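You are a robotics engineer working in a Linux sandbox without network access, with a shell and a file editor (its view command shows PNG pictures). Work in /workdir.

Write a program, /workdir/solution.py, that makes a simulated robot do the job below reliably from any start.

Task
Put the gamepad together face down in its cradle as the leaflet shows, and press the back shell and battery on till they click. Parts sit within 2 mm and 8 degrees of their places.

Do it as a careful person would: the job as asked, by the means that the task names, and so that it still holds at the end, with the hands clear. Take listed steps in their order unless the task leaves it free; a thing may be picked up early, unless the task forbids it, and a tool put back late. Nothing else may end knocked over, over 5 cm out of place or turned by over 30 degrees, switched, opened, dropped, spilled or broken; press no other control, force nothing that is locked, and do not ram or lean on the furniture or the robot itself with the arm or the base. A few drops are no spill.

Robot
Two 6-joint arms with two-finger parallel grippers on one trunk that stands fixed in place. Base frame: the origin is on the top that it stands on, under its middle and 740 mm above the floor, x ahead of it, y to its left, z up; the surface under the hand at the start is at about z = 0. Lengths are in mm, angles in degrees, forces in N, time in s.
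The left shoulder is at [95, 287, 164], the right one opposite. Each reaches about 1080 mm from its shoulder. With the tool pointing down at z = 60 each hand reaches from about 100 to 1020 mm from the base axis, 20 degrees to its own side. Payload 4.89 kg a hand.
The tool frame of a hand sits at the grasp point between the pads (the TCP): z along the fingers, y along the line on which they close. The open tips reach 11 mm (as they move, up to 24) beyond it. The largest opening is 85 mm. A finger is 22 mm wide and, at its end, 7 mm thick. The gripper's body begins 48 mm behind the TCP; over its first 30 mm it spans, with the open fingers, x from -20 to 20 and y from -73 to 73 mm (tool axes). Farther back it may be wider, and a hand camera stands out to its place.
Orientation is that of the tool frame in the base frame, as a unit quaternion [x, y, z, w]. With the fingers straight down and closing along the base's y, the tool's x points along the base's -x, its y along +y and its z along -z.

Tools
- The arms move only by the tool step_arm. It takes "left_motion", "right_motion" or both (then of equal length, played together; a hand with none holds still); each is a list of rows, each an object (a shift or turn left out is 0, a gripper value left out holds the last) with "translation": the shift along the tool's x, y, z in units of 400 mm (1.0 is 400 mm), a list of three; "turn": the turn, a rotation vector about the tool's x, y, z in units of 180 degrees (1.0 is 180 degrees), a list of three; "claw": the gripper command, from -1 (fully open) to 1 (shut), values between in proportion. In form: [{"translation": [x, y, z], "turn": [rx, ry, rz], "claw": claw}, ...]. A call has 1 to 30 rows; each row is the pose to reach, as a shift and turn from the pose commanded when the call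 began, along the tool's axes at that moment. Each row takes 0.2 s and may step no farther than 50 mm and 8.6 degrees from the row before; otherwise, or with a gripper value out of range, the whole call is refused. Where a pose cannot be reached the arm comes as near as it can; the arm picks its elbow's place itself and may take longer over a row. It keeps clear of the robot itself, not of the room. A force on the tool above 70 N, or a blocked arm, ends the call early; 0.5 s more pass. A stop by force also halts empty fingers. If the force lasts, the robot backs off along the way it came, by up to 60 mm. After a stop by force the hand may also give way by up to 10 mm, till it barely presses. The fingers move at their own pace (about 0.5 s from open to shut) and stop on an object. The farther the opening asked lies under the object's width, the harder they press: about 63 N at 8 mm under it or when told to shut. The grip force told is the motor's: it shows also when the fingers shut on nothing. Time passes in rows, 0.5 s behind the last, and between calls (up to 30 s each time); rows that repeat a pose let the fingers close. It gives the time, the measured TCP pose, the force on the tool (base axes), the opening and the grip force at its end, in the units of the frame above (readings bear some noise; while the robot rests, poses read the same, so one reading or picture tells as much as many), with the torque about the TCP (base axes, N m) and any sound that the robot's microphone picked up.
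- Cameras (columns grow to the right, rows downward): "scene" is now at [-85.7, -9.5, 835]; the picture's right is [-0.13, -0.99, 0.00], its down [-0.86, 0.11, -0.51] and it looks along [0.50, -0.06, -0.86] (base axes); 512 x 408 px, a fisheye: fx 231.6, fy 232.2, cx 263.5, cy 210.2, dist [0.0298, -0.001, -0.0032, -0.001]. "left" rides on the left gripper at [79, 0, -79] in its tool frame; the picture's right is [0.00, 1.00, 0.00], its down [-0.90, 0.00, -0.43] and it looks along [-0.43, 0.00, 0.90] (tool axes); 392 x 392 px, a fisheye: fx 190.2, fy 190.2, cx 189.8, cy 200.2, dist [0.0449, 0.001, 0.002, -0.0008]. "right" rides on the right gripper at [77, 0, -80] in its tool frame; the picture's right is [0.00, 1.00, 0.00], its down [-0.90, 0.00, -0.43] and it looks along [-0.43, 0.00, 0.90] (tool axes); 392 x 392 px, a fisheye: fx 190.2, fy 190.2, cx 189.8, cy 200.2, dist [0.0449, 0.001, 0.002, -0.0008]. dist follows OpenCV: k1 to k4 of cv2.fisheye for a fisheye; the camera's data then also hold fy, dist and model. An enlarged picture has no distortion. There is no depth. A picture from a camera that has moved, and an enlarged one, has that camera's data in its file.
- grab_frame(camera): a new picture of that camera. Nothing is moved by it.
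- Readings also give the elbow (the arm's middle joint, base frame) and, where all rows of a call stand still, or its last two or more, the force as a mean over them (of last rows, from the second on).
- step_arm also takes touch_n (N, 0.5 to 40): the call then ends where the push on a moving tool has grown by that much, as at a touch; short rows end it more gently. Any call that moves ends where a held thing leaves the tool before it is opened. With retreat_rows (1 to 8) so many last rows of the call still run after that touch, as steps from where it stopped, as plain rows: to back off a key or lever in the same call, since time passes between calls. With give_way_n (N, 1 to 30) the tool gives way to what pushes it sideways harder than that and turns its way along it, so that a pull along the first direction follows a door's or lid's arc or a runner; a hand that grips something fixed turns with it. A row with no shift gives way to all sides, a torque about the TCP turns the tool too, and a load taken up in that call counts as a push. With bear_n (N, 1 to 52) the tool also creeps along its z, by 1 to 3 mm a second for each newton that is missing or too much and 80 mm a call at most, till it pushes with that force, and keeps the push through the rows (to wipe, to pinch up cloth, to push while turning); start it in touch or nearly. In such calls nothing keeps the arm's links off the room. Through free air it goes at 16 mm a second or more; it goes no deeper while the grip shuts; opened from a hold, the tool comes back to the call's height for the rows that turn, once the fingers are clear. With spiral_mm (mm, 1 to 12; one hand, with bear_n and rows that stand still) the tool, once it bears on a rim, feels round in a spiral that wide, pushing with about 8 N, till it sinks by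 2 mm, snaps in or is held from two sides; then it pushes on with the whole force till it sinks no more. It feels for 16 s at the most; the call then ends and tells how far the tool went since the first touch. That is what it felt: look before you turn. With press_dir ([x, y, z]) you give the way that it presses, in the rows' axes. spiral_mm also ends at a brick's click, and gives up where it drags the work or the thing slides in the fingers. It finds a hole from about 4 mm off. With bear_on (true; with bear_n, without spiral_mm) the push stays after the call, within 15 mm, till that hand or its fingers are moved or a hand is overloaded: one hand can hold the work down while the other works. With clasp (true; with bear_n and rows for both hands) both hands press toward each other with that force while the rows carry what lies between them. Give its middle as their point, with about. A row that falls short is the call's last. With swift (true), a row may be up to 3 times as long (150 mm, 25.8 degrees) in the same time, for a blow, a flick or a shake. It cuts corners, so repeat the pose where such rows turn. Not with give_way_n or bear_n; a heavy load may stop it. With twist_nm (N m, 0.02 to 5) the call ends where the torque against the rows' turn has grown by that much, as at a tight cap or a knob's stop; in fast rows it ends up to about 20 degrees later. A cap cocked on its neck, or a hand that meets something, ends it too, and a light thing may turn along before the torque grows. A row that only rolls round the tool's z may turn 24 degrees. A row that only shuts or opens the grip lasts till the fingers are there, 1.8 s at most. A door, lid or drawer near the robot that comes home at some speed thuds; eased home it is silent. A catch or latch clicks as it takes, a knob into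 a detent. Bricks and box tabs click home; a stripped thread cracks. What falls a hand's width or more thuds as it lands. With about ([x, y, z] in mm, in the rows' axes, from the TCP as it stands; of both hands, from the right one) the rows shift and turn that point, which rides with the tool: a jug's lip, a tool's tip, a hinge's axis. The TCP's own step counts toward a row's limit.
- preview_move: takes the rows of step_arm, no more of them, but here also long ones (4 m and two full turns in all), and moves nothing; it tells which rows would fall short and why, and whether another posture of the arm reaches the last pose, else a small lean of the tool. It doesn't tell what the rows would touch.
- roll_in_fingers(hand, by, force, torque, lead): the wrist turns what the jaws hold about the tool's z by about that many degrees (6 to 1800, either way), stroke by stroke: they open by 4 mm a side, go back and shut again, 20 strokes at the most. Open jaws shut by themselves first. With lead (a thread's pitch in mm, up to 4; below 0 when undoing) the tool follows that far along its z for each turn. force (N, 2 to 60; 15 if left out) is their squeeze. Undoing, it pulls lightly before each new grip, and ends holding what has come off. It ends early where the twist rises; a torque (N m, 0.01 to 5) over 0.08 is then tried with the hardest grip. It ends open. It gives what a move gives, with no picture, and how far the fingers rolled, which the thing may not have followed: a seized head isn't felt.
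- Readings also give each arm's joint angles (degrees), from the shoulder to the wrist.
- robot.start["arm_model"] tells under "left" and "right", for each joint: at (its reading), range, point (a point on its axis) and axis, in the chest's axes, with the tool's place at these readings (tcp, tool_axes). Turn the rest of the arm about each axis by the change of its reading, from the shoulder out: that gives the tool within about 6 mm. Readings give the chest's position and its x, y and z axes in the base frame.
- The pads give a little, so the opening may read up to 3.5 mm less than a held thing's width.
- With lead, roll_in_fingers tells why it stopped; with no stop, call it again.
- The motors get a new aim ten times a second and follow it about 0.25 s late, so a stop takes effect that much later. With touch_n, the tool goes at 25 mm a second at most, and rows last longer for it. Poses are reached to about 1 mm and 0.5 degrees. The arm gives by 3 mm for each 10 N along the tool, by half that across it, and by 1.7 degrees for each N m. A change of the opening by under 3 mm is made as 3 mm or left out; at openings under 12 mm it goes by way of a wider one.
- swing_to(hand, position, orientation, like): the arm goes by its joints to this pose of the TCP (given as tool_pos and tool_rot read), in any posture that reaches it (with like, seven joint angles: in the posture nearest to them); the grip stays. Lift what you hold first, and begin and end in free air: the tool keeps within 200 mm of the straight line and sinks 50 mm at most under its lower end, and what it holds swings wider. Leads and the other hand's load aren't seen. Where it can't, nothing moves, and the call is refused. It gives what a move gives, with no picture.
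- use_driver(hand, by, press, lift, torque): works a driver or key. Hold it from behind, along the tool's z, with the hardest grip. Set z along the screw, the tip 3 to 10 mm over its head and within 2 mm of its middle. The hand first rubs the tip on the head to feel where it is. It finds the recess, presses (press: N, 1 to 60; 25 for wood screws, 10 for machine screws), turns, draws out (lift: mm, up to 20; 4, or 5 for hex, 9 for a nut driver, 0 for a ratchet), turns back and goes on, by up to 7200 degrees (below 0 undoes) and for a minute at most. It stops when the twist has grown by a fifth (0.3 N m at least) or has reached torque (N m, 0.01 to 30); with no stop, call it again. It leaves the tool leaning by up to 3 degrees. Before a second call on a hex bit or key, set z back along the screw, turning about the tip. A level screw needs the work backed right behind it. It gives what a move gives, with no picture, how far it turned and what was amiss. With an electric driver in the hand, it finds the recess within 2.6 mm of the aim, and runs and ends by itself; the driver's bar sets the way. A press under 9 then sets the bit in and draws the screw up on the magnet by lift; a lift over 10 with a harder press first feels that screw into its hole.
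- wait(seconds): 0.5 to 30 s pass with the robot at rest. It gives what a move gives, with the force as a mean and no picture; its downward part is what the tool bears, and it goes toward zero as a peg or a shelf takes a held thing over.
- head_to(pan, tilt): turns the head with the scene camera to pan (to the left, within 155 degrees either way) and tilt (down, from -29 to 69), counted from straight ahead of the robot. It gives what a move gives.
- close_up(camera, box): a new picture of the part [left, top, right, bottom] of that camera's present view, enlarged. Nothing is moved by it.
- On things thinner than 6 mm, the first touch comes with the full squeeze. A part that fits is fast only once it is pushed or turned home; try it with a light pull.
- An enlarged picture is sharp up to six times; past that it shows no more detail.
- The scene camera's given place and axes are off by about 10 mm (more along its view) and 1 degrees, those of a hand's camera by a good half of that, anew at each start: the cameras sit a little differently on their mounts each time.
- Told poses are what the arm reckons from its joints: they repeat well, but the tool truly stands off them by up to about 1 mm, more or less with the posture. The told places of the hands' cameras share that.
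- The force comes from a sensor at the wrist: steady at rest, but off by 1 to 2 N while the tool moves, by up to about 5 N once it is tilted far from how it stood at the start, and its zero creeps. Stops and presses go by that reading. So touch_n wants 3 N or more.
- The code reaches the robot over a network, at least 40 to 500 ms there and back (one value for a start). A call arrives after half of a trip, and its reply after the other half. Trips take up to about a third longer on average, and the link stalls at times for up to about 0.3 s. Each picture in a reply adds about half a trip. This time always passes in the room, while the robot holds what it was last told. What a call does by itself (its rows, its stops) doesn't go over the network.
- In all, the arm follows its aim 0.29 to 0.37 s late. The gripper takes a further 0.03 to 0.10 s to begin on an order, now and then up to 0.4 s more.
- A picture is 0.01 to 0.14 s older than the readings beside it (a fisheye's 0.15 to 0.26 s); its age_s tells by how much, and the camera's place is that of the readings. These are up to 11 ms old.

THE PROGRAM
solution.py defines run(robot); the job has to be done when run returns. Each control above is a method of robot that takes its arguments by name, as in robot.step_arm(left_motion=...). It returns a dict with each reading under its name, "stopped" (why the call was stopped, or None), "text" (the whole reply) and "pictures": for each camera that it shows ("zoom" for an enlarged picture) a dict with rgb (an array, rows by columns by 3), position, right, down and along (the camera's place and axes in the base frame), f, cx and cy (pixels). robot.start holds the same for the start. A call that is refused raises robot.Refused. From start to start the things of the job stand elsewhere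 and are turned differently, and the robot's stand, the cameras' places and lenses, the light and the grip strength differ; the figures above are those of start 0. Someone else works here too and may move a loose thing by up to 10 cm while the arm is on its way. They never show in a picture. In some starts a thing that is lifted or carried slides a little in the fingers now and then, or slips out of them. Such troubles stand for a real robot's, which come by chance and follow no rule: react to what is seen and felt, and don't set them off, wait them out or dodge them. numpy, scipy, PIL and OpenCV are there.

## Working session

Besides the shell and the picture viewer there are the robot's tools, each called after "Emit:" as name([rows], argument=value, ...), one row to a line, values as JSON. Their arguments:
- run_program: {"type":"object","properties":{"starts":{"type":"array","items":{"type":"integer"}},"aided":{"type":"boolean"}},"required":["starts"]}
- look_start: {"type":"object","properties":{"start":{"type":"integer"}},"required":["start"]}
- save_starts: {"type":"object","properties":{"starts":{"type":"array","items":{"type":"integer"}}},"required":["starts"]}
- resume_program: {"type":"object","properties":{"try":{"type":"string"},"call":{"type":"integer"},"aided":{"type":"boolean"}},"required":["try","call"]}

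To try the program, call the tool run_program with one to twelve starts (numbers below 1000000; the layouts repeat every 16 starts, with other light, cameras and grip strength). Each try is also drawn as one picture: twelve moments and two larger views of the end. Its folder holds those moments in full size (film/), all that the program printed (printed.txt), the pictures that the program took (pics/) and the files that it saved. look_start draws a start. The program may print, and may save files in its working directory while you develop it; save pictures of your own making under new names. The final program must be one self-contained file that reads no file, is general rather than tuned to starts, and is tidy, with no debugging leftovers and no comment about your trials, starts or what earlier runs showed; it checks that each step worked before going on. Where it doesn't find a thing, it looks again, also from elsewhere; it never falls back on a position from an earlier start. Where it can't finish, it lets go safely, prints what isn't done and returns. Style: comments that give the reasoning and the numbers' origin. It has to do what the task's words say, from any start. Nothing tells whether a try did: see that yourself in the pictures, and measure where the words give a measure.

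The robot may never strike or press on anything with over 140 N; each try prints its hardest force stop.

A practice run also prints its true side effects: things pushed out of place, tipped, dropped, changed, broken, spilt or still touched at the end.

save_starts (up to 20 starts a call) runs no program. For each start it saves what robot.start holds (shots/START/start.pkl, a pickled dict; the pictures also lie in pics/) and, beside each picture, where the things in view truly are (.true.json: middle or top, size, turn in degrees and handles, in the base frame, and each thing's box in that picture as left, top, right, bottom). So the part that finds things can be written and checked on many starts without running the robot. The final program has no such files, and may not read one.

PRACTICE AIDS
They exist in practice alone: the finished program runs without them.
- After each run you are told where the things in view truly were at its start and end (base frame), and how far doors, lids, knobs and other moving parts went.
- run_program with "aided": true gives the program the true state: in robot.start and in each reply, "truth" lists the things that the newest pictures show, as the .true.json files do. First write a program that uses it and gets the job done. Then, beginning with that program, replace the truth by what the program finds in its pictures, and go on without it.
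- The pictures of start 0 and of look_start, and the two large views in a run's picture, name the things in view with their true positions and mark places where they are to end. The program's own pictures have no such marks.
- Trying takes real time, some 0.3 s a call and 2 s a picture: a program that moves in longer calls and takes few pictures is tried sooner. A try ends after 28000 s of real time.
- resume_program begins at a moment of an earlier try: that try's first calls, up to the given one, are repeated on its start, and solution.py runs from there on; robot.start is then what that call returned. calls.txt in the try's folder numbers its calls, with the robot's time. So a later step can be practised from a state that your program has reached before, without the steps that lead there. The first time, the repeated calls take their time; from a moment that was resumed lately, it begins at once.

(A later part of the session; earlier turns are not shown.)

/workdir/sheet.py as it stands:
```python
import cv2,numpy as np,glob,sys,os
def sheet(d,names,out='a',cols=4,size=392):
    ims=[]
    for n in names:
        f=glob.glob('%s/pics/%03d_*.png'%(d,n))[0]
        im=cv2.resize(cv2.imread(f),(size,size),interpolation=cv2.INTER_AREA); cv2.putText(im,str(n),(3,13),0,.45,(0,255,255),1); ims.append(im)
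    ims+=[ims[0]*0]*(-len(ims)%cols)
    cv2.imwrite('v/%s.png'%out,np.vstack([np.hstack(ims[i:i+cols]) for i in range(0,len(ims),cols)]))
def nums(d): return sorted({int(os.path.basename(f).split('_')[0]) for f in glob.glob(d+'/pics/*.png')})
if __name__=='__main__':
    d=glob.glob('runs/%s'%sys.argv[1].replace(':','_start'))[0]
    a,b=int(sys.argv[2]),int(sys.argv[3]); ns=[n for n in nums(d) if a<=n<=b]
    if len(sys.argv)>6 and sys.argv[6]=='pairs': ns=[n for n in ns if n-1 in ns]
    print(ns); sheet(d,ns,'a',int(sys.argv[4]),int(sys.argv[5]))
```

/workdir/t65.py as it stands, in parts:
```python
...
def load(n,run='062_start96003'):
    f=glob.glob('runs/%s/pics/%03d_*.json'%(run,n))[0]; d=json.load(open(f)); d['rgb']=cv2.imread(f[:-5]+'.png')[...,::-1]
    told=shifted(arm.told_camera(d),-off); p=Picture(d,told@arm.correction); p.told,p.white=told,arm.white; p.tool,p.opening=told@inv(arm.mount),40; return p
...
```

```bash
cd /workdir && cat src/g_work.py
```

```text
# ---------------------------------------------------------------------------
# Taking parts and putting them in
# ---------------------------------------------------------------------------

CLEAR_Z = 58.0       # 7 mm over the back shell on the gamepad, and over the tub and the pole's foot
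CARRY_Z = 100.0      # TCP height at which any held part is above that
LIGHT_N = 4.0        # a push under which a part still slides, a little over what the wrist's sensor can tell
RIM_TILT = 150.0     # degrees times a part's radius: the turn that moves its rim by 2.6 mm
# Shifts and turns at which a part is tried in its hole, with a new look before each round.
# The tightest holes leave 0.3 mm a side, which is 1.5 degrees at the cross key's arms.
SEARCHES = [[(0, 0, 0), (0.6, 0, 0), (-0.6, 0, 0), (0, 0.6, 0), (0, -0.6, 0)],
            [(0, 0, 0), (0, 0, 1.5), (0, 0, -1.5), (0.6, 0.6, 0), (-0.6, -0.6, 0), (-0.6, 0.6, 0), (0.6, -0.6, 0)],
            [(x, y, 0) for x, y in circle(0, 0, 1.3)[::4]]]


class Held:
    """A part between the fingers, with its pose in the tool's frame and the pose in which it lay."""

    def __init__(self, kind, T, width, origin):
        self.kind, self.T, self.width, self.origin = kind, T, width, origin


class Fitter:
    """Takes the parts with the right arm and puts them in."""

    def __init__(self, rig):
        self.rig, self.arm = rig, rig.right
        self.bench = Bench(rig)
        self.held = None
        self.start_afresh()

    def start_afresh(self, last_seen=None):
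        """Forgets what has been tried on the last part."""
        self.last_seen, self.left_at = last_seen, None    # the part's middle, and its pose when it was let go
        self.shunned = []                                 # the tool's poses in grips that failed
        self.misses, self.drags = 0, 0

    def ground(self, kind, point):
        """What the fingers have to stay above round this point, while they hold a part of this kind."""
        return Terrain(point, self.bench.things()).widened(0, kind.berth)

    # Taking

    def choose(self, kind, sighting, goal, rough=False):
        """The best transfer that the arm can do, the route to its start and the pose at its end; else None."""
        arm, refused = self.arm, []
        terrain = Terrain(sighting.T[:3, 3], self.bench.things())
        keep('choose', self, kind, sighting, goal.poses, arm.pose, arm.joints)
        for transfer in transfers(kind, sighting, terrain, goal, arm.pose, rough):
            take = transfer.take
            # A grip within one step of the search from one that failed would fail as well.
            if any(turn_between(take, T) < 14 and distance(take, T) < 25 for T in refused + self.shunned):
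                continue
            put = next((T for T in transfer.puts[:12] if arm.can_stand(T)), None)
            if put is None:
                continue
            route = arm.can_stand(take) and arm.plan(take @ pose(-STANDOFF * Z), [take, shifted(take, 40 * Z)],
                                                     transfer.grasp.width + PICK_GAPE, HOVER_Z)
            if route:
                note('chose', rough, 'cost %.1f w %d lean %.0f/%.0f yaw %.0f/%.0f refused %d' % (transfer.cost, transfer.grasp.width, leans(take[None])[0], leans(put[None])[0], yaw_of(take), yaw_of(put), len(refused)), apply(inv(take) @ sighting.T, kind.solid.middle).round(1))
                return transfer, route, put
            refused.append(take)
            if len(refused) > 60:
                break
        return None

    def look_again(self, kind, sighting):
        """The part's pose as the hand sees it just before it goes in.

        The arm's own error changes with its posture, and someone may have moved the part meanwhile.
        """
        T, bench = sighting.T, self.bench
        pictures, others = [self.arm.zoom(apply(T, kind.solid.corners), 10)], bench.kit()
        ways = doubt(1.5, 2.0)
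        # One picture does not tell a part's height, but the ground under it does.
        if bench.hovering(kind, T) is not None:
            if tilt_of(T) < 1:
                ways = doubt(3.0, (0, 0, 4.0 * (kind is not CROSS)))
            ways[2] = 0
        rough = search_pose(pictures, kind.solid, [T], grid_of(5, 0.7), 1.0, others, kind.colours)[0]
        starts = [rough.T, T] + [slid(pictures, kind.solid, T, others)] * (not kind.small)
        fit = max((judged(pictures, kind, refit(pictures, kind.solid, start, ways, others)) for start in starts),
                  key=lambda fit: fit.score)
        note('again', (fit.T[:3, 3] - sighting.T[:3, 3]).round(2), 'turn %.1f tilt %.1f support %.2f share %.2f in %.2f' % (turn_between(fit.T, T), tilt_of(fit.T), fit.support, fit.share, fit.inside))
        keep('again', bench, pictures, kind, sighting.T, fit.T)
        # Glare may wash the colour out of a single picture.
        if fit.share < (0.6 * GOOD_SHARE if fit.inside > 0.25 else GOOD_SHARE):
            raise Failed('the %s is no longer where it was seen' % kind.name)
        return fit.T

    def take(self, kind, sighting, transfer, route):
        """Goes to the part, looks once more, comes down round it by touch, grips it and lifts it."""
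        arm, width = self.arm, transfer.grasp.width
        # A grip that fails is not tried again at this place.
        self.shunned.append(transfer.take)
        self.misses += 1
        arm.go(route, width + PICK_GAPE)
        arm.anchor()
        T = self.look_again(kind, sighting)
        take = T @ inv(sighting.T) @ transfer.take
        above = take @ pose(Z * (apply(inv(take) @ T, kind.solid.corners)[:, 2].min() - tip_depth(width) - 3))
        if kind is PAD and transfer.room < 0.8:
            # A pad that lies flat offers so little that the tips have to graze the ground: each miss takes them deeper.
            take = shifted(take, -Z * 0.5 * min(self.misses - 1, 2))
        rows = straight(arm.aim, above, 4) + straight(above, take, 1.5)
        arm.play(rows + rows[-1:] * 2, touch_n=TOUCH_N + 1)
        # The arm itself may stay a millimetre short.
        off = (inv(take) @ arm.pose)[:3, 3]
        note('down', off.round(2), '%.2f' % turn_between(take, arm.pose), arm.force, self.rig.reading['stopped'])
        if off[2] < -1.2:
            raise Failed('the fingers met something beside the %s' % kind.name)
        # In a rough grip the part turns narrower as it is squeezed, so the fingers follow it.
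        for further in (0, 3, 6, 9) if transfer.grasp.rough else (0,):
            arm.play([arm.aim] * 2, max(width - kind.squeeze - further, 0))
            if arm.read('grip_force') > 8:
                break
        # The fingers bring the part to their middle.
        seen = inv(arm.pose) @ T
        self.held = Held(kind, shifted(seen, Y * (inv(transfer.grasp.T) - seen)[1, 3]), width, T)
        note('closed', arm.opening, arm.read('grip_force'), arm.force)
        self.check_hold()
        self.shunned.pop()
        self.misses = 0
        clear = shifted(arm.aim, 12 * Z)
        arm.follow(straight(arm.aim, clear, 4) + straight(clear, shifted(clear, 28 * Z), 14))
        self.check_hold()

    def holding(self):
        # Fingers that have reached their opening with nothing between them read next to no force.
        return self.arm.read('grip_force') > 1.2 and 2 < self.arm.opening < self.held.width + 2

    def check_hold(self):
        if not self.holding():
            note('hold', self.arm.opening, self.arm.read('grip_force'))
            raise Failed('the %s is not held as meant' % self.held.kind.name)

    def carry(self, end):
        """Carries the part low, so that it does not fall far if it slips."""
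        held = self.held
        points = np.vstack([apply(held.T, held.kind.solid.corners), hand_skin(held.width, held.width)])
        hanging = max(-(points @ T[2, :3]).min() for T in (self.arm.pose, end))
        self.arm.travel(end, height=min(CLEAR_Z + hanging, CARRY_Z))
        self.check_hold()
        self.arm.anchor()

    # Putting in

    def see_held(self, pictures, height_known=False):
        """Measures how the part sits in the fingers, and gives its pose.

        One camera hardly tells a shift along the fingers from one toward itself, so the first is
        taken to be as at the grip, unless the picture shows that the part has slid.
        """
        held, tool = self.held, self.arm.pose
        expected = tool @ held.T
        middle, ways = held.kind.solid.middle, doubt((1.0, 0.5, 0.2), (1.0, 2.0, 1.0), tool[:3, :3])
        starts = [expected] + [slid(pictures, held.kind.solid, expected)] * (not held.kind.small)
        fit = max((refit(pictures, held.kind.solid, T, ways) for T in starts), key=lambda fit: fit.support)
        astray = fit.support < FAIR_SUPPORT or np.linalg.norm(apply(fit.T, middle) - apply(expected, middle)) > 1.0
        if astray and not height_known:
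            # Between the pads it can only slide along them and turn about their line of closing.
            guesses = [tool @ turned(held.T, apply(held.T, middle), pitch * Y) for pitch in range(-24, 25, 6)]
            slides = np.array([[x, 0, z] for x in (-2, 0, 2) for z in range(-2, 9)]) @ tool[:3, :3].T
            ways = doubt((1.0, 0.5, 3.0), (1.0, 6.0, 1.0), tool[:3, :3])
            found = search_pose(pictures, held.kind.solid, guesses, slides, 1.0)
            starts += [rough.T for rough in found[:2]]
            fit = max((refit(pictures, held.kind.solid, T, ways) for T in starts), key=lambda fit: fit.support)
        note('held', (tool[:3, :3].T @ (apply(fit.T, middle) - apply(expected, middle))).round(2), (tool[:3, :3].T @ rotvec(fit.T[:3, :3] @ expected[:3, :3].T)).round(1), 'support %.2f share %.2f' % (fit.support, fit.share))
        if fit.support < CHANCE_SUPPORT:
            raise Failed('the %s does not show between the fingers' % held.kind.name)
        held.T = inv(tool) @ fit.T
        return fit.T

    def see_arms(self):
        """Measures how the held cross key is turned: on the table its arms lay in the shadow of its disc."""
        arm, solid = self.arm, CROSS.solid
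        picture = arm.zoom(apply(arm.pose @ self.held.T, solid.corners), 6)
        keep('arms', self, picture, arm.pose)
        T, turns = self.see_held([picture]), np.arange(-45, 45, 0.5)
        scores = np.zeros(len(turns))
        for k, tried in enumerate(T @ flat(0, 0, 0, turn) for turn in turns):
            edges = Edges(picture, solid, tried, keep=solid.points[:, 2] < 7.5)
            if len(edges) >= 3:
                edges.match(tried, 0.5)
                # Edges that lie beside the arms count against this turn.
                scores[k] = edges.weights @ (np.exp(-(edges.misses(tried) / 0.35) ** 2) - 0.3)
        turn = turns[np.argmax(scores + np.roll(scores, 1) + np.roll(scores, -1))]
        note('arms', turn, [(float(turns[k]), round(float(scores[k]), 1)) for k in np.argsort(-scores)[:8]])
        self.held.T = self.held.T @ flat(0, 0, 0, turn)

    def see_gamepad(self, pictures, hiding=()):
        """Measures where the gamepad is for the arm in its present posture.

        The cradle stands fast and always shows, so it tells the arm's error here. The shell that
        lies on top then only adds its play in the cradle, which is half a millimetre.
        """
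        bench, hiding = self.bench, list(hiding)
        cradle = refit(pictures, CRADLE, bench.cradle, doubt(0.7, 0.25), bench.gamepad() + hiding)
        if cradle.support < CHANCE_SUPPORT:
            raise Failed('the cradle does not show')
        bench.shell = cradle.T @ bench.nest
        fit = cradle  #D
        for solid, T in [(solid, T) for solid, T in bench.gamepad() if solid in (FACE.solid, BACK.solid)][-1:]:
            others = [thing for thing in bench.gamepad() if thing[0] is not solid] + hiding + [(CRADLE, cradle.T)]
            play = doubt((0.4, 0.4, 0.2), (0.05, 0.05, 0.3))
            fit = fit_pose(pictures, solid, T, play, (1.0, 0.7, 0.5, 0.4), others, likely=True)
            if fit.support > 0.3:
                bench.shell = fit.T @ inv(T) @ bench.shell
                nest = inv(cradle.T) @ bench.shell
                bench.nest = flat(*np.clip(nest[:2, 3], -0.8, 0.8), bench.nest[2, 3], heading(nest[:3, 0]))
        note('gamepad', (cradle.T[:3, 3] - bench.cradle[:3, 3]).round(2), (inv(cradle.T) @ bench.shell)[:3, 3].round(2), '%.2f' % heading(bench.nest[:3, 0]), 'support %.2f %.2f' % (cradle.support, fit.support))

    def see_both(self, seat, height_known=False):
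        """Pictures of the held part over its seat; gives the tool's pose that seats it."""
        arm, kind = self.arm, self.held.kind
        corners = np.vstack([apply(T, kind.solid.corners) for T in (arm.pose @ self.held.T, self.bench.shell @ seat)])
        pictures = [arm.zoom(apply(self.bench.shell, FACE.solid.corners), 12), arm.zoom(corners, 8)]
        keep('both', self, pictures, seat, arm.pose)
        part = self.see_held(pictures[1:], height_known)
        self.see_gamepad(pictures, [(kind.solid, part)])
        return kind.nearest(self.bench.shell @ seat, part) @ inv(self.held.T)

    def lower(self, seated, start, end, touch=TOUCH_N):
        """Goes to start (mm over the seat) and feels its way down to end. Gives the height that it reached."""
        arm, solid = self.arm, self.held.kind.solid
        begin, foot = shifted(seated, Z * start), apply(self.held.T, solid.middle * [1, 1, 0])
        if arm.aim[2, 3] > begin[2, 3] + 3:
            arm.play(straight(arm.aim, shifted(begin, Z * (arm.aim[2, 3] - begin[2, 3]))))
        # The lean may lift the part's rim by 0.6 mm.
        arm.poise(begin, foot, min(2.0, 35 / solid.radius))
        note('begin', (apply(arm.pose, foot) - apply(begin, foot)).round(2), rotvec(arm.pose[:3, :3] @ begin[:3, :3].T).round(2), arm.force)
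        rest = arm.force  #D
        finish = shifted(arm.aim, Z * (seated[2, 3] + end - arm.aim[2, 3]))
        arm.play(straight(arm.aim, finish, CREEP_MM) + [finish] * 2, touch_n=touch)
        note('lower to %.1f:' % end, (apply(arm.pose, foot) - apply(seated, foot)).round(2), (arm.force - rest).round(1), (self.rig.reading['stopped'] or 'None')[:60])
        self.check_hold()
        return arm.pose[2, 3] - seated[2, 3]

    def feel_in(self, seated, search):
        """Lowers the part toward its seat; where it meets a rim, it lifts and tries at the next shift and turn.

        Gives how far over its seat the part is when its hole guides it; else None.
        """
        arm, kind = self.arm, self.held.kind
        lift = self.release_height(seated)
        guided = max(lift + 1.0, min(kind.drop, kind.entry - 2))
        start, touch = max(kind.entry, lift) + 2.5, TOUCH_N
        for x, y, turn in search:
            tried = nudged(seated, apply(seated @ self.held.T, kind.solid.middle), np.r_[x, y, 0, 0, 0, turn])
            # Where the fingers have room, the part is put right down on its seat.
            height = self.lower(tried, start, lift if lift > 0.3 else -1.0, touch)
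< truncated lines 254-326 >
...the way stands 2 to 10 mm higher, maybe with one side up.
        tilts = [np.zeros(3)] + [bearing(azimuth, 90) * RIM_TILT / solid.radius for azimuth in range(0, 360, 60)]
        guesses = [turned(shifted(place, 5 * Z), apply(place, solid.middle), tilt) for tilt in tilts]
        rough = search_pose(pictures, solid, guesses, grid_of(1, 1, range(-3, 6)), 1.0, others)
        raised = max((refit(pictures, solid, guess.T, 2 * ways, others) for guess in rough[:2]),
                     key=lambda fit: fit.support)
        if raised.support > fit.support + 0.05:
            fit = raised
        off = inv(place) @ fit.T
        note('CHECK', kind.name, off[:3, 3].round(2), rotvec(off[:3, :3]).round(1), 'support %.2f share %.2f' % (fit.support, fit.share), 'raised %.2f' % raised.support)
        return off if fit.support > FAIR_SUPPORT else None

    def set_tips_on(self, point, leeway):
        """Touches the point with the shut fingers, turned so that they keep off what stands beside it."""
        present = yaw_of(self.arm.pose)
        terrain = Terrain(point, self.bench.things()).widened(1.0)
        yaws = sorted(range(-180, 180, 15), key=lambda yaw: abs(wrap(yaw - present)) / 100 - min(
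            terrain.gaps(pose(point + tip_depth(0) * Z, tool_rotation(yaw))[None], hand_skin(0, 0))[0], 0) * 5)
        self.arm.touch_down(point, yaws, leeway)

    @staticmethod
    def sits(kind, off):
        """Whether a part that is so far off its seat is in it.

        The job allows 2 mm and 8 degrees, of which some is left for the error of looking.
        A part cannot lie under its seat, so that side only tells a wrong fit.
        """
        shift = apply(off, kind.solid.middle) - kind.solid.middle
        # The cross key's turn does not show, but it only gets down to its seat when turned right.
        turn = tilt_of(off) if kind is CROSS else turn_between(kind.nearest(off, np.eye(4)), np.eye(4))
        return (np.linalg.norm(shift[:2]) < 1.4 and -2.5 < shift[2] < 1.3 + kind.proud
                and turn < min(6.0, RIM_TILT / kind.solid.radius))

    def settle(self, kind, seat):
        """Tells whether the part just let go sits in its seat, after up to two light pushes where it has stuck."""
        for attempt in range(3):
            off = self.see_in_seat(kind, seat)
            if off is None:
                return False
            if self.sits(kind, off):
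                return True
            if attempt < 2:
                rise = max(apply(off, kind.top)[2] - kind.top[2], 0)
                self.set_tips_on(apply(self.bench.shell @ seat, kind.top) + Z * rise / 2, rise / 2 + 3)
                self.arm.play([self.arm.aim] * 4, bear_n=LIGHT_N + 2)
                note('nudge', self.arm.force)
                self.arm.lift_off()
        return False

    def strays(self, steps):
        """Those of these parts that lie open to view, and from neither of two sides are seen in their seats."""
        arm, bench = self.arm, self.bench
        terrain = Terrain(bench.shell[:3, 3], bench.gamepad())
        tops = [apply(bench.shell @ seat, kind.top) for kind, seat in steps]
        doubted = [step for step, top in zip(steps, tops) if step[0] is not FACE and terrain.at(top) < top[2] + 1]
        middle, corners, looks = apply(bench.shell, FACE.solid.middle), FACE.solid.corners, 0
        for side in (180, 0, 270, 90):
            if doubted and looks < 2 and arm.look_from(middle, middle + 215 * bearing(side, 22)):
                halves = [arm.zoom(apply(bench.shell, corners[corners[:, 1] * sign > -20]), 5) for sign in (1, -1)]
                keep('strays', self, halves, doubted)
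                self.see_gamepad(halves)
                offs = [self.off_seat([halves[int(seat[1, 3] < 0)]], kind, seat) for kind, seat in doubted]
                doubted = [step for step, off in zip(doubted, offs) if off is None or not self.sits(step[0], off)]
                looks += 1
                note('STRAYS', [kind.name for kind, _ in doubted])
        return doubted if looks else []

    def click_home(self, kind, seat):
        """Presses the part on with the shut finger tips, harder and harder till it is heard to snap in."""
        arm, snaps = self.arm, self.rig.snaps
        self.set_tips_on(apply(self.bench.shell @ seat, kind.top) + Z * kind.proud / 2, kind.proud / 2 + 3)
        # Push fits take with up to 45 N, and 52 N is the most that the arm can bear on with.
        # Where that fails, a stir within the part's play under a light push takes it off the edge on which it jams.
        for push in (13, 26, 39, 52, LIGHT_N, 13, 26, 39, 52):
            if self.rig.snaps == snaps:
                stir = [shifted(arm.aim, 1.5 * bearing(azimuth, 90)) for azimuth in range(0, 361, 30)]
                arm.play(([arm.aim] * 4 + stir) * (push == LIGHT_N) + [arm.aim] * 4, bear_n=push)
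                note('press', float(push), arm.pose[:3, 3] - apply(self.bench.shell @ seat, kind.top) - tip_depth(0) * Z, arm.force)
        arm.lift_off()

    # Parts that lie on their side, and mishaps

    def open_ground(self, kind, attitudes, drop):
        """Goals on free places of the kit board, for the part in one of these attitudes, at best the first."""
        bench = self.bench
        for spot in bench.free_spots(kind):
            poses, costs = [], []
            for R, yaw in itertools.product(attitudes, range(0, 360, 30)):
                poses.append(lying_at(kind.solid, rot(Z, yaw) @ R, spot, spot[2]))
                # A part on its side is next taken from where its top points, so that had best be toward the arm.
                away = (rot(Z, yaw) @ R @ Z) @ unit((spot - self.arm.chain.base) * [1, 1, 0])
                costs.append(0.15 * abs(tilt_of(R) - tilt_of(attitudes[0])) + 2 * away * (tilt_of(R) > 30))
            terrain = self.ground(kind, spot).raised(bench.loose_things())
            on_something = terrain.widened(3.0).gaps(np.array(poses), kind.solid.points) < -4
            yield Goal(poses, terrain, drop, costs + 20 * on_something)

    def rearrange(self, kind, sighting):
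        """Brings a part that cannot go straight in one step nearer to that.

        It is set down in the open: upright if one grip allows it, else on its side, else as it lies.
        Where its proper faces are out of reach, any grip has to do; where there is none, it is dragged out.
        """
        stages = [(rolled(0, 10), False), ([sighting.T[:3, :3]], False)]
        if kind.small and kind is not PAD:
            stages.append(([sighting.T[:3, :3]], True))
        if tilt_of(sighting.T) > 105:
            # A pad cannot rest on its side: turned past upright, it topples onto its back.
            stages.insert(1, (rolled(60, 65, 70, 75, 80) if kind is PAD else rolled(80, 90, 70, 100, 110), False))
        for attitudes, rough in stages:
            # A pad that is to topple may fall a little farther, which lets the hand lean more.
            drop = 11.0 if kind is PAD and 30 < tilt_of(attitudes[0]) < 90 else 3.5 + kind.berth
            for goal in self.open_ground(kind, attitudes, drop):
                choice = self.choose(kind, sighting, goal, rough)
                if choice:
                    transfer, route, put = choice
                    self.take(kind, sighting, transfer, route)
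                    self.set_down(put)
                    return
        self.drag(kind, sighting)

    def drag(self, kind, sighting):
        """Moves the part under the shut finger tips, whose rubber holds it better than the table does."""
        arm, middle = self.arm, apply(sighting.T, kind.solid.middle)
        move = roomier(kind, sighting, Terrain(middle, self.bench.things()))
        self.drags += 1
        if move is None or self.drags > 2:
            # Any stir may leave it lying better; steps of the golden angle never go the same way twice.
            move = np.r_[10 * bearing(heading(OPEN_PLACE - middle) + 137 * (self.drags - 1), 90), 0, 0, 0]
        heights = apply(sighting.T, kind.solid.corners)[:, 2]
        # A part that is no higher than the board is touched on its outer side.
        aside = unit(move[:3]) * 4 * (heights.max() < self.bench.cradle[2, 3] + 1.5)
        self.set_tips_on(np.r_[middle[:2], heights.max()] + aside, 4 + np.ptp(heights) / 2)
        note('drag', move)
        arm.play([arm.aim] * 2 + dragged(arm.aim, middle, move), bear_n=LIGHT_N, touch_n=3 * LIGHT_N)
        arm.lift_off()
        self.last_seen = middle + move[:3]

    def set_down(self, put, stand=0.0):
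        """Lowers the held part onto the kit board or a stand so high, till it touches or the hand nearly does."""
        arm, kind = self.arm, self.held.kind
        self.carry(shifted(put, 25 * Z))
        # The part is sought to 3 mm under where it should touch, except a pad, which has to touch nothing.
        lowest = min(apply(arm.aim @ self.held.T, kind.solid.corners)[:, 2].min() - stand + 3 - 3 * kind.berth,
                     apply(arm.aim, hand_skin(self.held.width, self.held.width))[:, 2].min() - 0.5 - kind.berth)
        self.lower(shifted(arm.aim, Z * (self.bench.cradle[2, 3] - lowest)), 9.0, 0.0)
        arm.move(shifted(arm.aim, 0.7 * Z))
        self.let_go(PICK_GAPE, -25 * arm.pose[:3, 2] + 15 * Z)

    def free_hand(self):
        """After a mishap: lifts the hand clear, and sets down whatever it still holds."""
        arm, held = self.arm, self.held
        if held:
            self.last_seen = apply(arm.pose @ held.T, held.kind.solid.middle)
            if not self.holding():
                arm.play([arm.aim] * 2, max(held.width, arm.opening) + RELEASE_GAPE)
                self.held = None
                ground = Terrain(self.last_seen, self.bench.things()).at(self.last_seen)
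                self.last_seen[2] = ground + held.kind.solid.middle[2]
        arm.play(straight(arm.aim, lifted(arm.aim, CARRY_Z), 10))
        if self.held:
            for goal, stand in self.resting_places(held):
                for _, put in goal.options(Grasp(inv(held.T), held.width)):
                    if arm.can_stand(put) and arm.plan(shifted(put, 25 * Z), [put], height=CARRY_Z):
                        return self.set_down(put, stand)
            raise Failed('there is no place to set the %s down' % held.kind.name)

    def resting_places(self, held):
        """Goals for a part that has to leave the hand, with their heights over the kit board.

        The best is the stand from which it came, where the fingers have room round it. In the end,
        a part that sits too deep in the fingers may have to fall a few millimetres.
        """
        kind, origin = held.kind, held.origin
        if kind.stand and tilt_of(origin) < 5 and abs(origin[2, 3] - self.bench.cradle[2, 3] - kind.stand) < 2.5:
            yield Goal([origin], self.ground(kind, origin[:3, 3]), 3.5 + kind.berth), kind.stand
        for drop in (3.5 + kind.berth, 12.0):
            yield from ((goal, 0.0) for goal in self.open_ground(kind, rolled(0), drop))

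    def completed(self, kind, T):
        """A lying part's pose, with what the pictures do not show of it."""
        left_at = self.left_at
        if kind is KEY:
            # It looks the same upside down. On its side, its top points as it was let go,
            # or else away from the kit board, off which it has toppled.
            top = self.bench.outward(apply(T, kind.solid.middle)) if left_at is None else left_at[:3, 2]
            return max((T, overturned(T, kind.solid.high[2])), key=lambda U: U[:3, 2] @ (Z + top))
        if kind is CROSS and left_at is not None and distance(left_at, T) < 4 and tilt_of(T) < 10:
            # Its arms are hidden under its disc, but they were seen while it was held.
            return pose(T[:3, 3], levelled(left_at)[:3, :3])
        return T

    def bring(self, kind, seat):
        """Finds a part of this kind and does what it needs next.

        Tells whether it is then seen to be in. For a part that clips on, only its snap tells that.
        """
        bench = self.bench
        if self.misses == 3:
            # What three grips in a row have missed may only look like the part, so other spots come first.
            bench.passed_over.setdefault(kind, []).append(self.last_seen)
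            self.last_seen, self.misses = None, 0
        sighting = bench.find(kind, self.last_seen)
        sighting.T = self.completed(kind, sighting.T)
        self.last_seen = apply(sighting.T, kind.solid.middle)
        place = bench.shell @ seat
        if not self.sits(kind, inv(place) @ sighting.T):
            goal = Goal([place @ S for S in kind.symmetries], self.ground(kind, place[:3, 3]), kind.drop)
            choice = tilt_of(sighting.T) < 40 and self.choose(kind, sighting, goal)
            if not choice:
                self.rearrange(kind, sighting)
                return False
            transfer, route, put = choice
            self.take(kind, sighting, transfer, route)
            self.put_in(seat, put)
            if not self.settle(kind, seat):
                return False
        if kind.proud:
            self.click_home(kind, seat)
        return not kind.proud

    def fit(self, kind, seat, last_seen=None):
        """Brings a part of this kind into its seat (in the face shell's frame), trying again after mishaps."""
        self.start_afresh(last_seen)
        note('=====', kind.name, 't', self.rig.reading['t'])
        snaps, done = self.rig.snaps, False
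        # A part that lies badly takes up to five rounds; the others are for mishaps.
        for _ in range(20):
            try:
                done = self.bring(kind, seat)
            except Lost:
                raise
            except MISHAPS as trouble:
                print('%s: %s' % (kind.name, trouble))
                note('TROUBLE', trouble if isinstance(trouble, Failed) else _tb.format_exc())
                self.free_hand()
            if done or kind.proud and self.rig.snaps > snaps:
                self.bench.fitted.append((kind.solid, seat))
                return
        raise Failed('the %s could not be put in' % kind.name)

    def refit_strays(self, steps):
        """Before these parts are covered, sees to it that none has been knocked out of its seat."""
        bench = self.bench
        for kind, seat in self.strays(steps):
            print('%s: it is no longer seen in its seat' % kind.name)
            bench.fitted = [(solid, T) for solid, T in bench.fitted if T is not seat]
            self.fit(kind, seat, apply(bench.shell @ seat, kind.solid.middle))

    def let_go_safely(self):
        """Sets down what the hand holds: on a free place, else right where it is."""
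        try:
            self.free_hand()
        except Failed:
            if self.held:
                arm = self.arm
                arm.play(straight(arm.aim, shifted(arm.aim, -Z * (arm.aim[2, 3] - 15)), 4), touch_n=TOUCH_N)
                self.let_go(PICK_GAPE, 50 * Z)
```

```bash
cd /workdir && cat runs/098_start310001/pics/994_zoom.json; cat > straypics.py <<'E'
# straypics.py RUN START KIT_Y : lists the pairs of pictures taken from 215 mm of the gamepad
import json,glob,sys,os,numpy as np
def pairs(d,ky):
    js={int(os.path.basename(f).split('_')[0]):json.load(open(f)) for f in glob.glob(d+'/pics/*_zoom.json')}
    out=[]
    for n in sorted(js):
        if n+1 in js:
            p=np.array(js[n]['position']); v=p-[256,ky,33]
            if abs(np.linalg.norm(v)-215)<12 and abs(np.degrees(np.arccos(v[2]/np.linalg.norm(v)))-22)<4: out.append(n)
    return out
KY={0:-10,1:-110,2:-10,3:90,4:90,5:-10,6:-110,7:-10,8:40,9:-10,11:-60,13:-10}
if __name__=='__main__':
    for d in sorted(glob.glob('runs/%s_start*'%sys.argv[1])):
        s=int(d.split('start')[1]); print(s,pairs(d,KY[s%16]))
E
python3 straypics.py 098
```

```text
{"position": [175.5, -111.6, 230.7], "right": [-1.0, 0.0052, -0.0026], "down": [0.0046, 0.9833, 0.1822], "along": [0.0036, 0.1821, -0.9833], "f": 666.2, "cx": 468.5, "cy": 238.5, "age_s": 0.222}310000 [616, 684, 719]
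310001 [862, 866, 959, 994]
310018 [706, 773, 808]
310035 [967, 1266, 1270, 1308]
310052 [686, 752, 863]
310069 [620, 685, 720]
310086 [739, 887, 932]
310103 [715, 781, 816]
310120 [713, 780, 814]
310137 [602, 687, 722, 726]
310155 [619, 759, 763, 798]
310173 [576, 682, 727]
```

```bash
cd /workdir && python3 - <<'E'
import sys; sys.path.insert(0,'.')
from sheet import sheet,nums
d='runs/098_start310001'
ns=[n for n in nums(d) if 862<=n<=890]; print(ns)
sheet(d,ns[:12],'a',4,392)
E
sed -n 855,895p runs/098_start310001/calls.txt | tr '\n' ';'
```

```text
[862, 863, 866, 867, 870, 873, 876, 888]
855 1206.9 s preview_move;856 1210.7 s step_arm;857 1211.7 s swing_to;858 1211.7 s close_up;859 1211.8 s close_up;860 1213.0 s step_arm;861 1214.6 s step_arm;862 1215.5 s swing_to;863 1216.9 s step_arm;864 1218.7 s step_arm;865 1220.0 s step_arm;866 1222.2 s step_arm;867 1222.3 s close_up;868 1222.4 s close_up;869 1223.0 s preview_move;870 1225.9 s step_arm;871 1226.0 s close_up;872 1226.1 s preview_move;873 1228.3 s step_arm;874 1228.3 s close_up;875 1228.5 s preview_move;876 1233.1 s step_arm;877 1233.1 s close_up;878 1236.3 s preview_move;879 1238.9 s step_arm;880 1239.9 s swing_to;881 1239.9 s close_up;882 1244.4 s step_arm;883 1245.8 s step_arm;884 1248.0 s step_arm;885 1248.1 s preview_move;886 1252.9 s step_arm;887 1255.4 s step_arm;888 1256.4 s swing_to;889 1256.5 s close_up;890 1256.5 s close_up;891 1257.8 s step_arm;892 1259.4 s step_arm;893 1260.3 s swing_to;894 1261.7 s step_arm;895 1263.7 s step_arm;
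```

View /workdir/v/a.png

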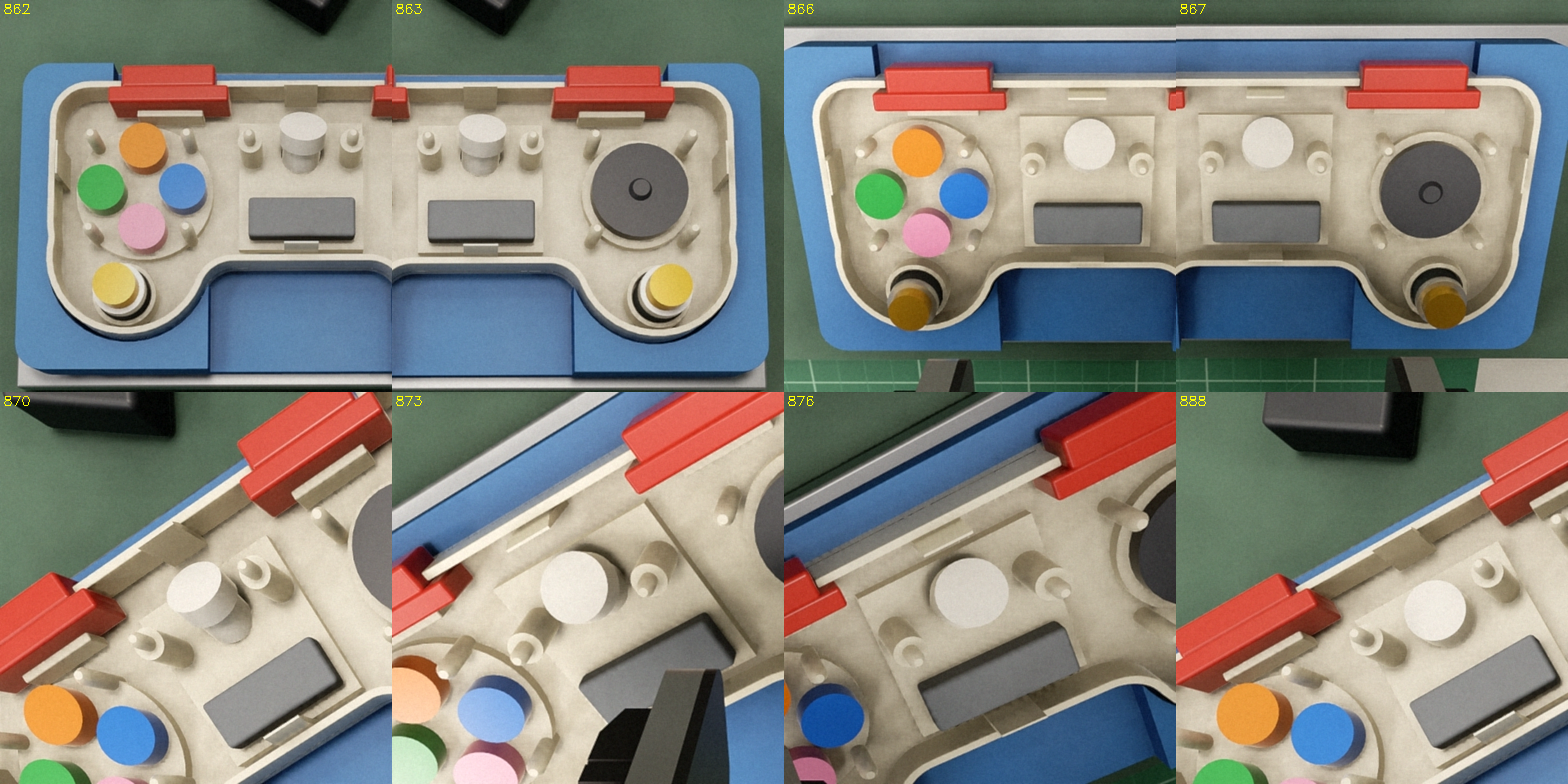

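```bash
cd /workdir && python3 - <<'E'
import sys; sys.path.insert(0,'.')
from sheet import sheet
import cv2,numpy as np
P={310000:[616,684,719],310001:[862,959,994],310018:[706,773,808],310035:[967,1270,1308],310052:[686,752,863],310069:[620,685,720],310086:[739,887,932],310103:[715,781,816],310120:[713,780,814],310137:[602,687,726],310155:[619,763,798],310173:[576,682,727]}
rows=[]
for s,ns in P.items():
    ims=[]
    for n in ns:
        for k in (n,n+1):
            im=cv2.imread('runs/098_start%d/pics/%03d_zoom.png'%(s,k)); im=cv2.resize(im,(300,300),interpolation=cv2.INTER_AREA)[25:295]
            cv2.putText(im,'%d:%d'%(s,k),(3,13),0,.45,(0,255,255),1); ims.append(im)
    rows.append(np.hstack(ims))
for i in range(3): cv2.imwrite('v/in%d.png'%i,np.vstack(rows[4*i:4*i+4]))
E
```

```text
(no output)
```

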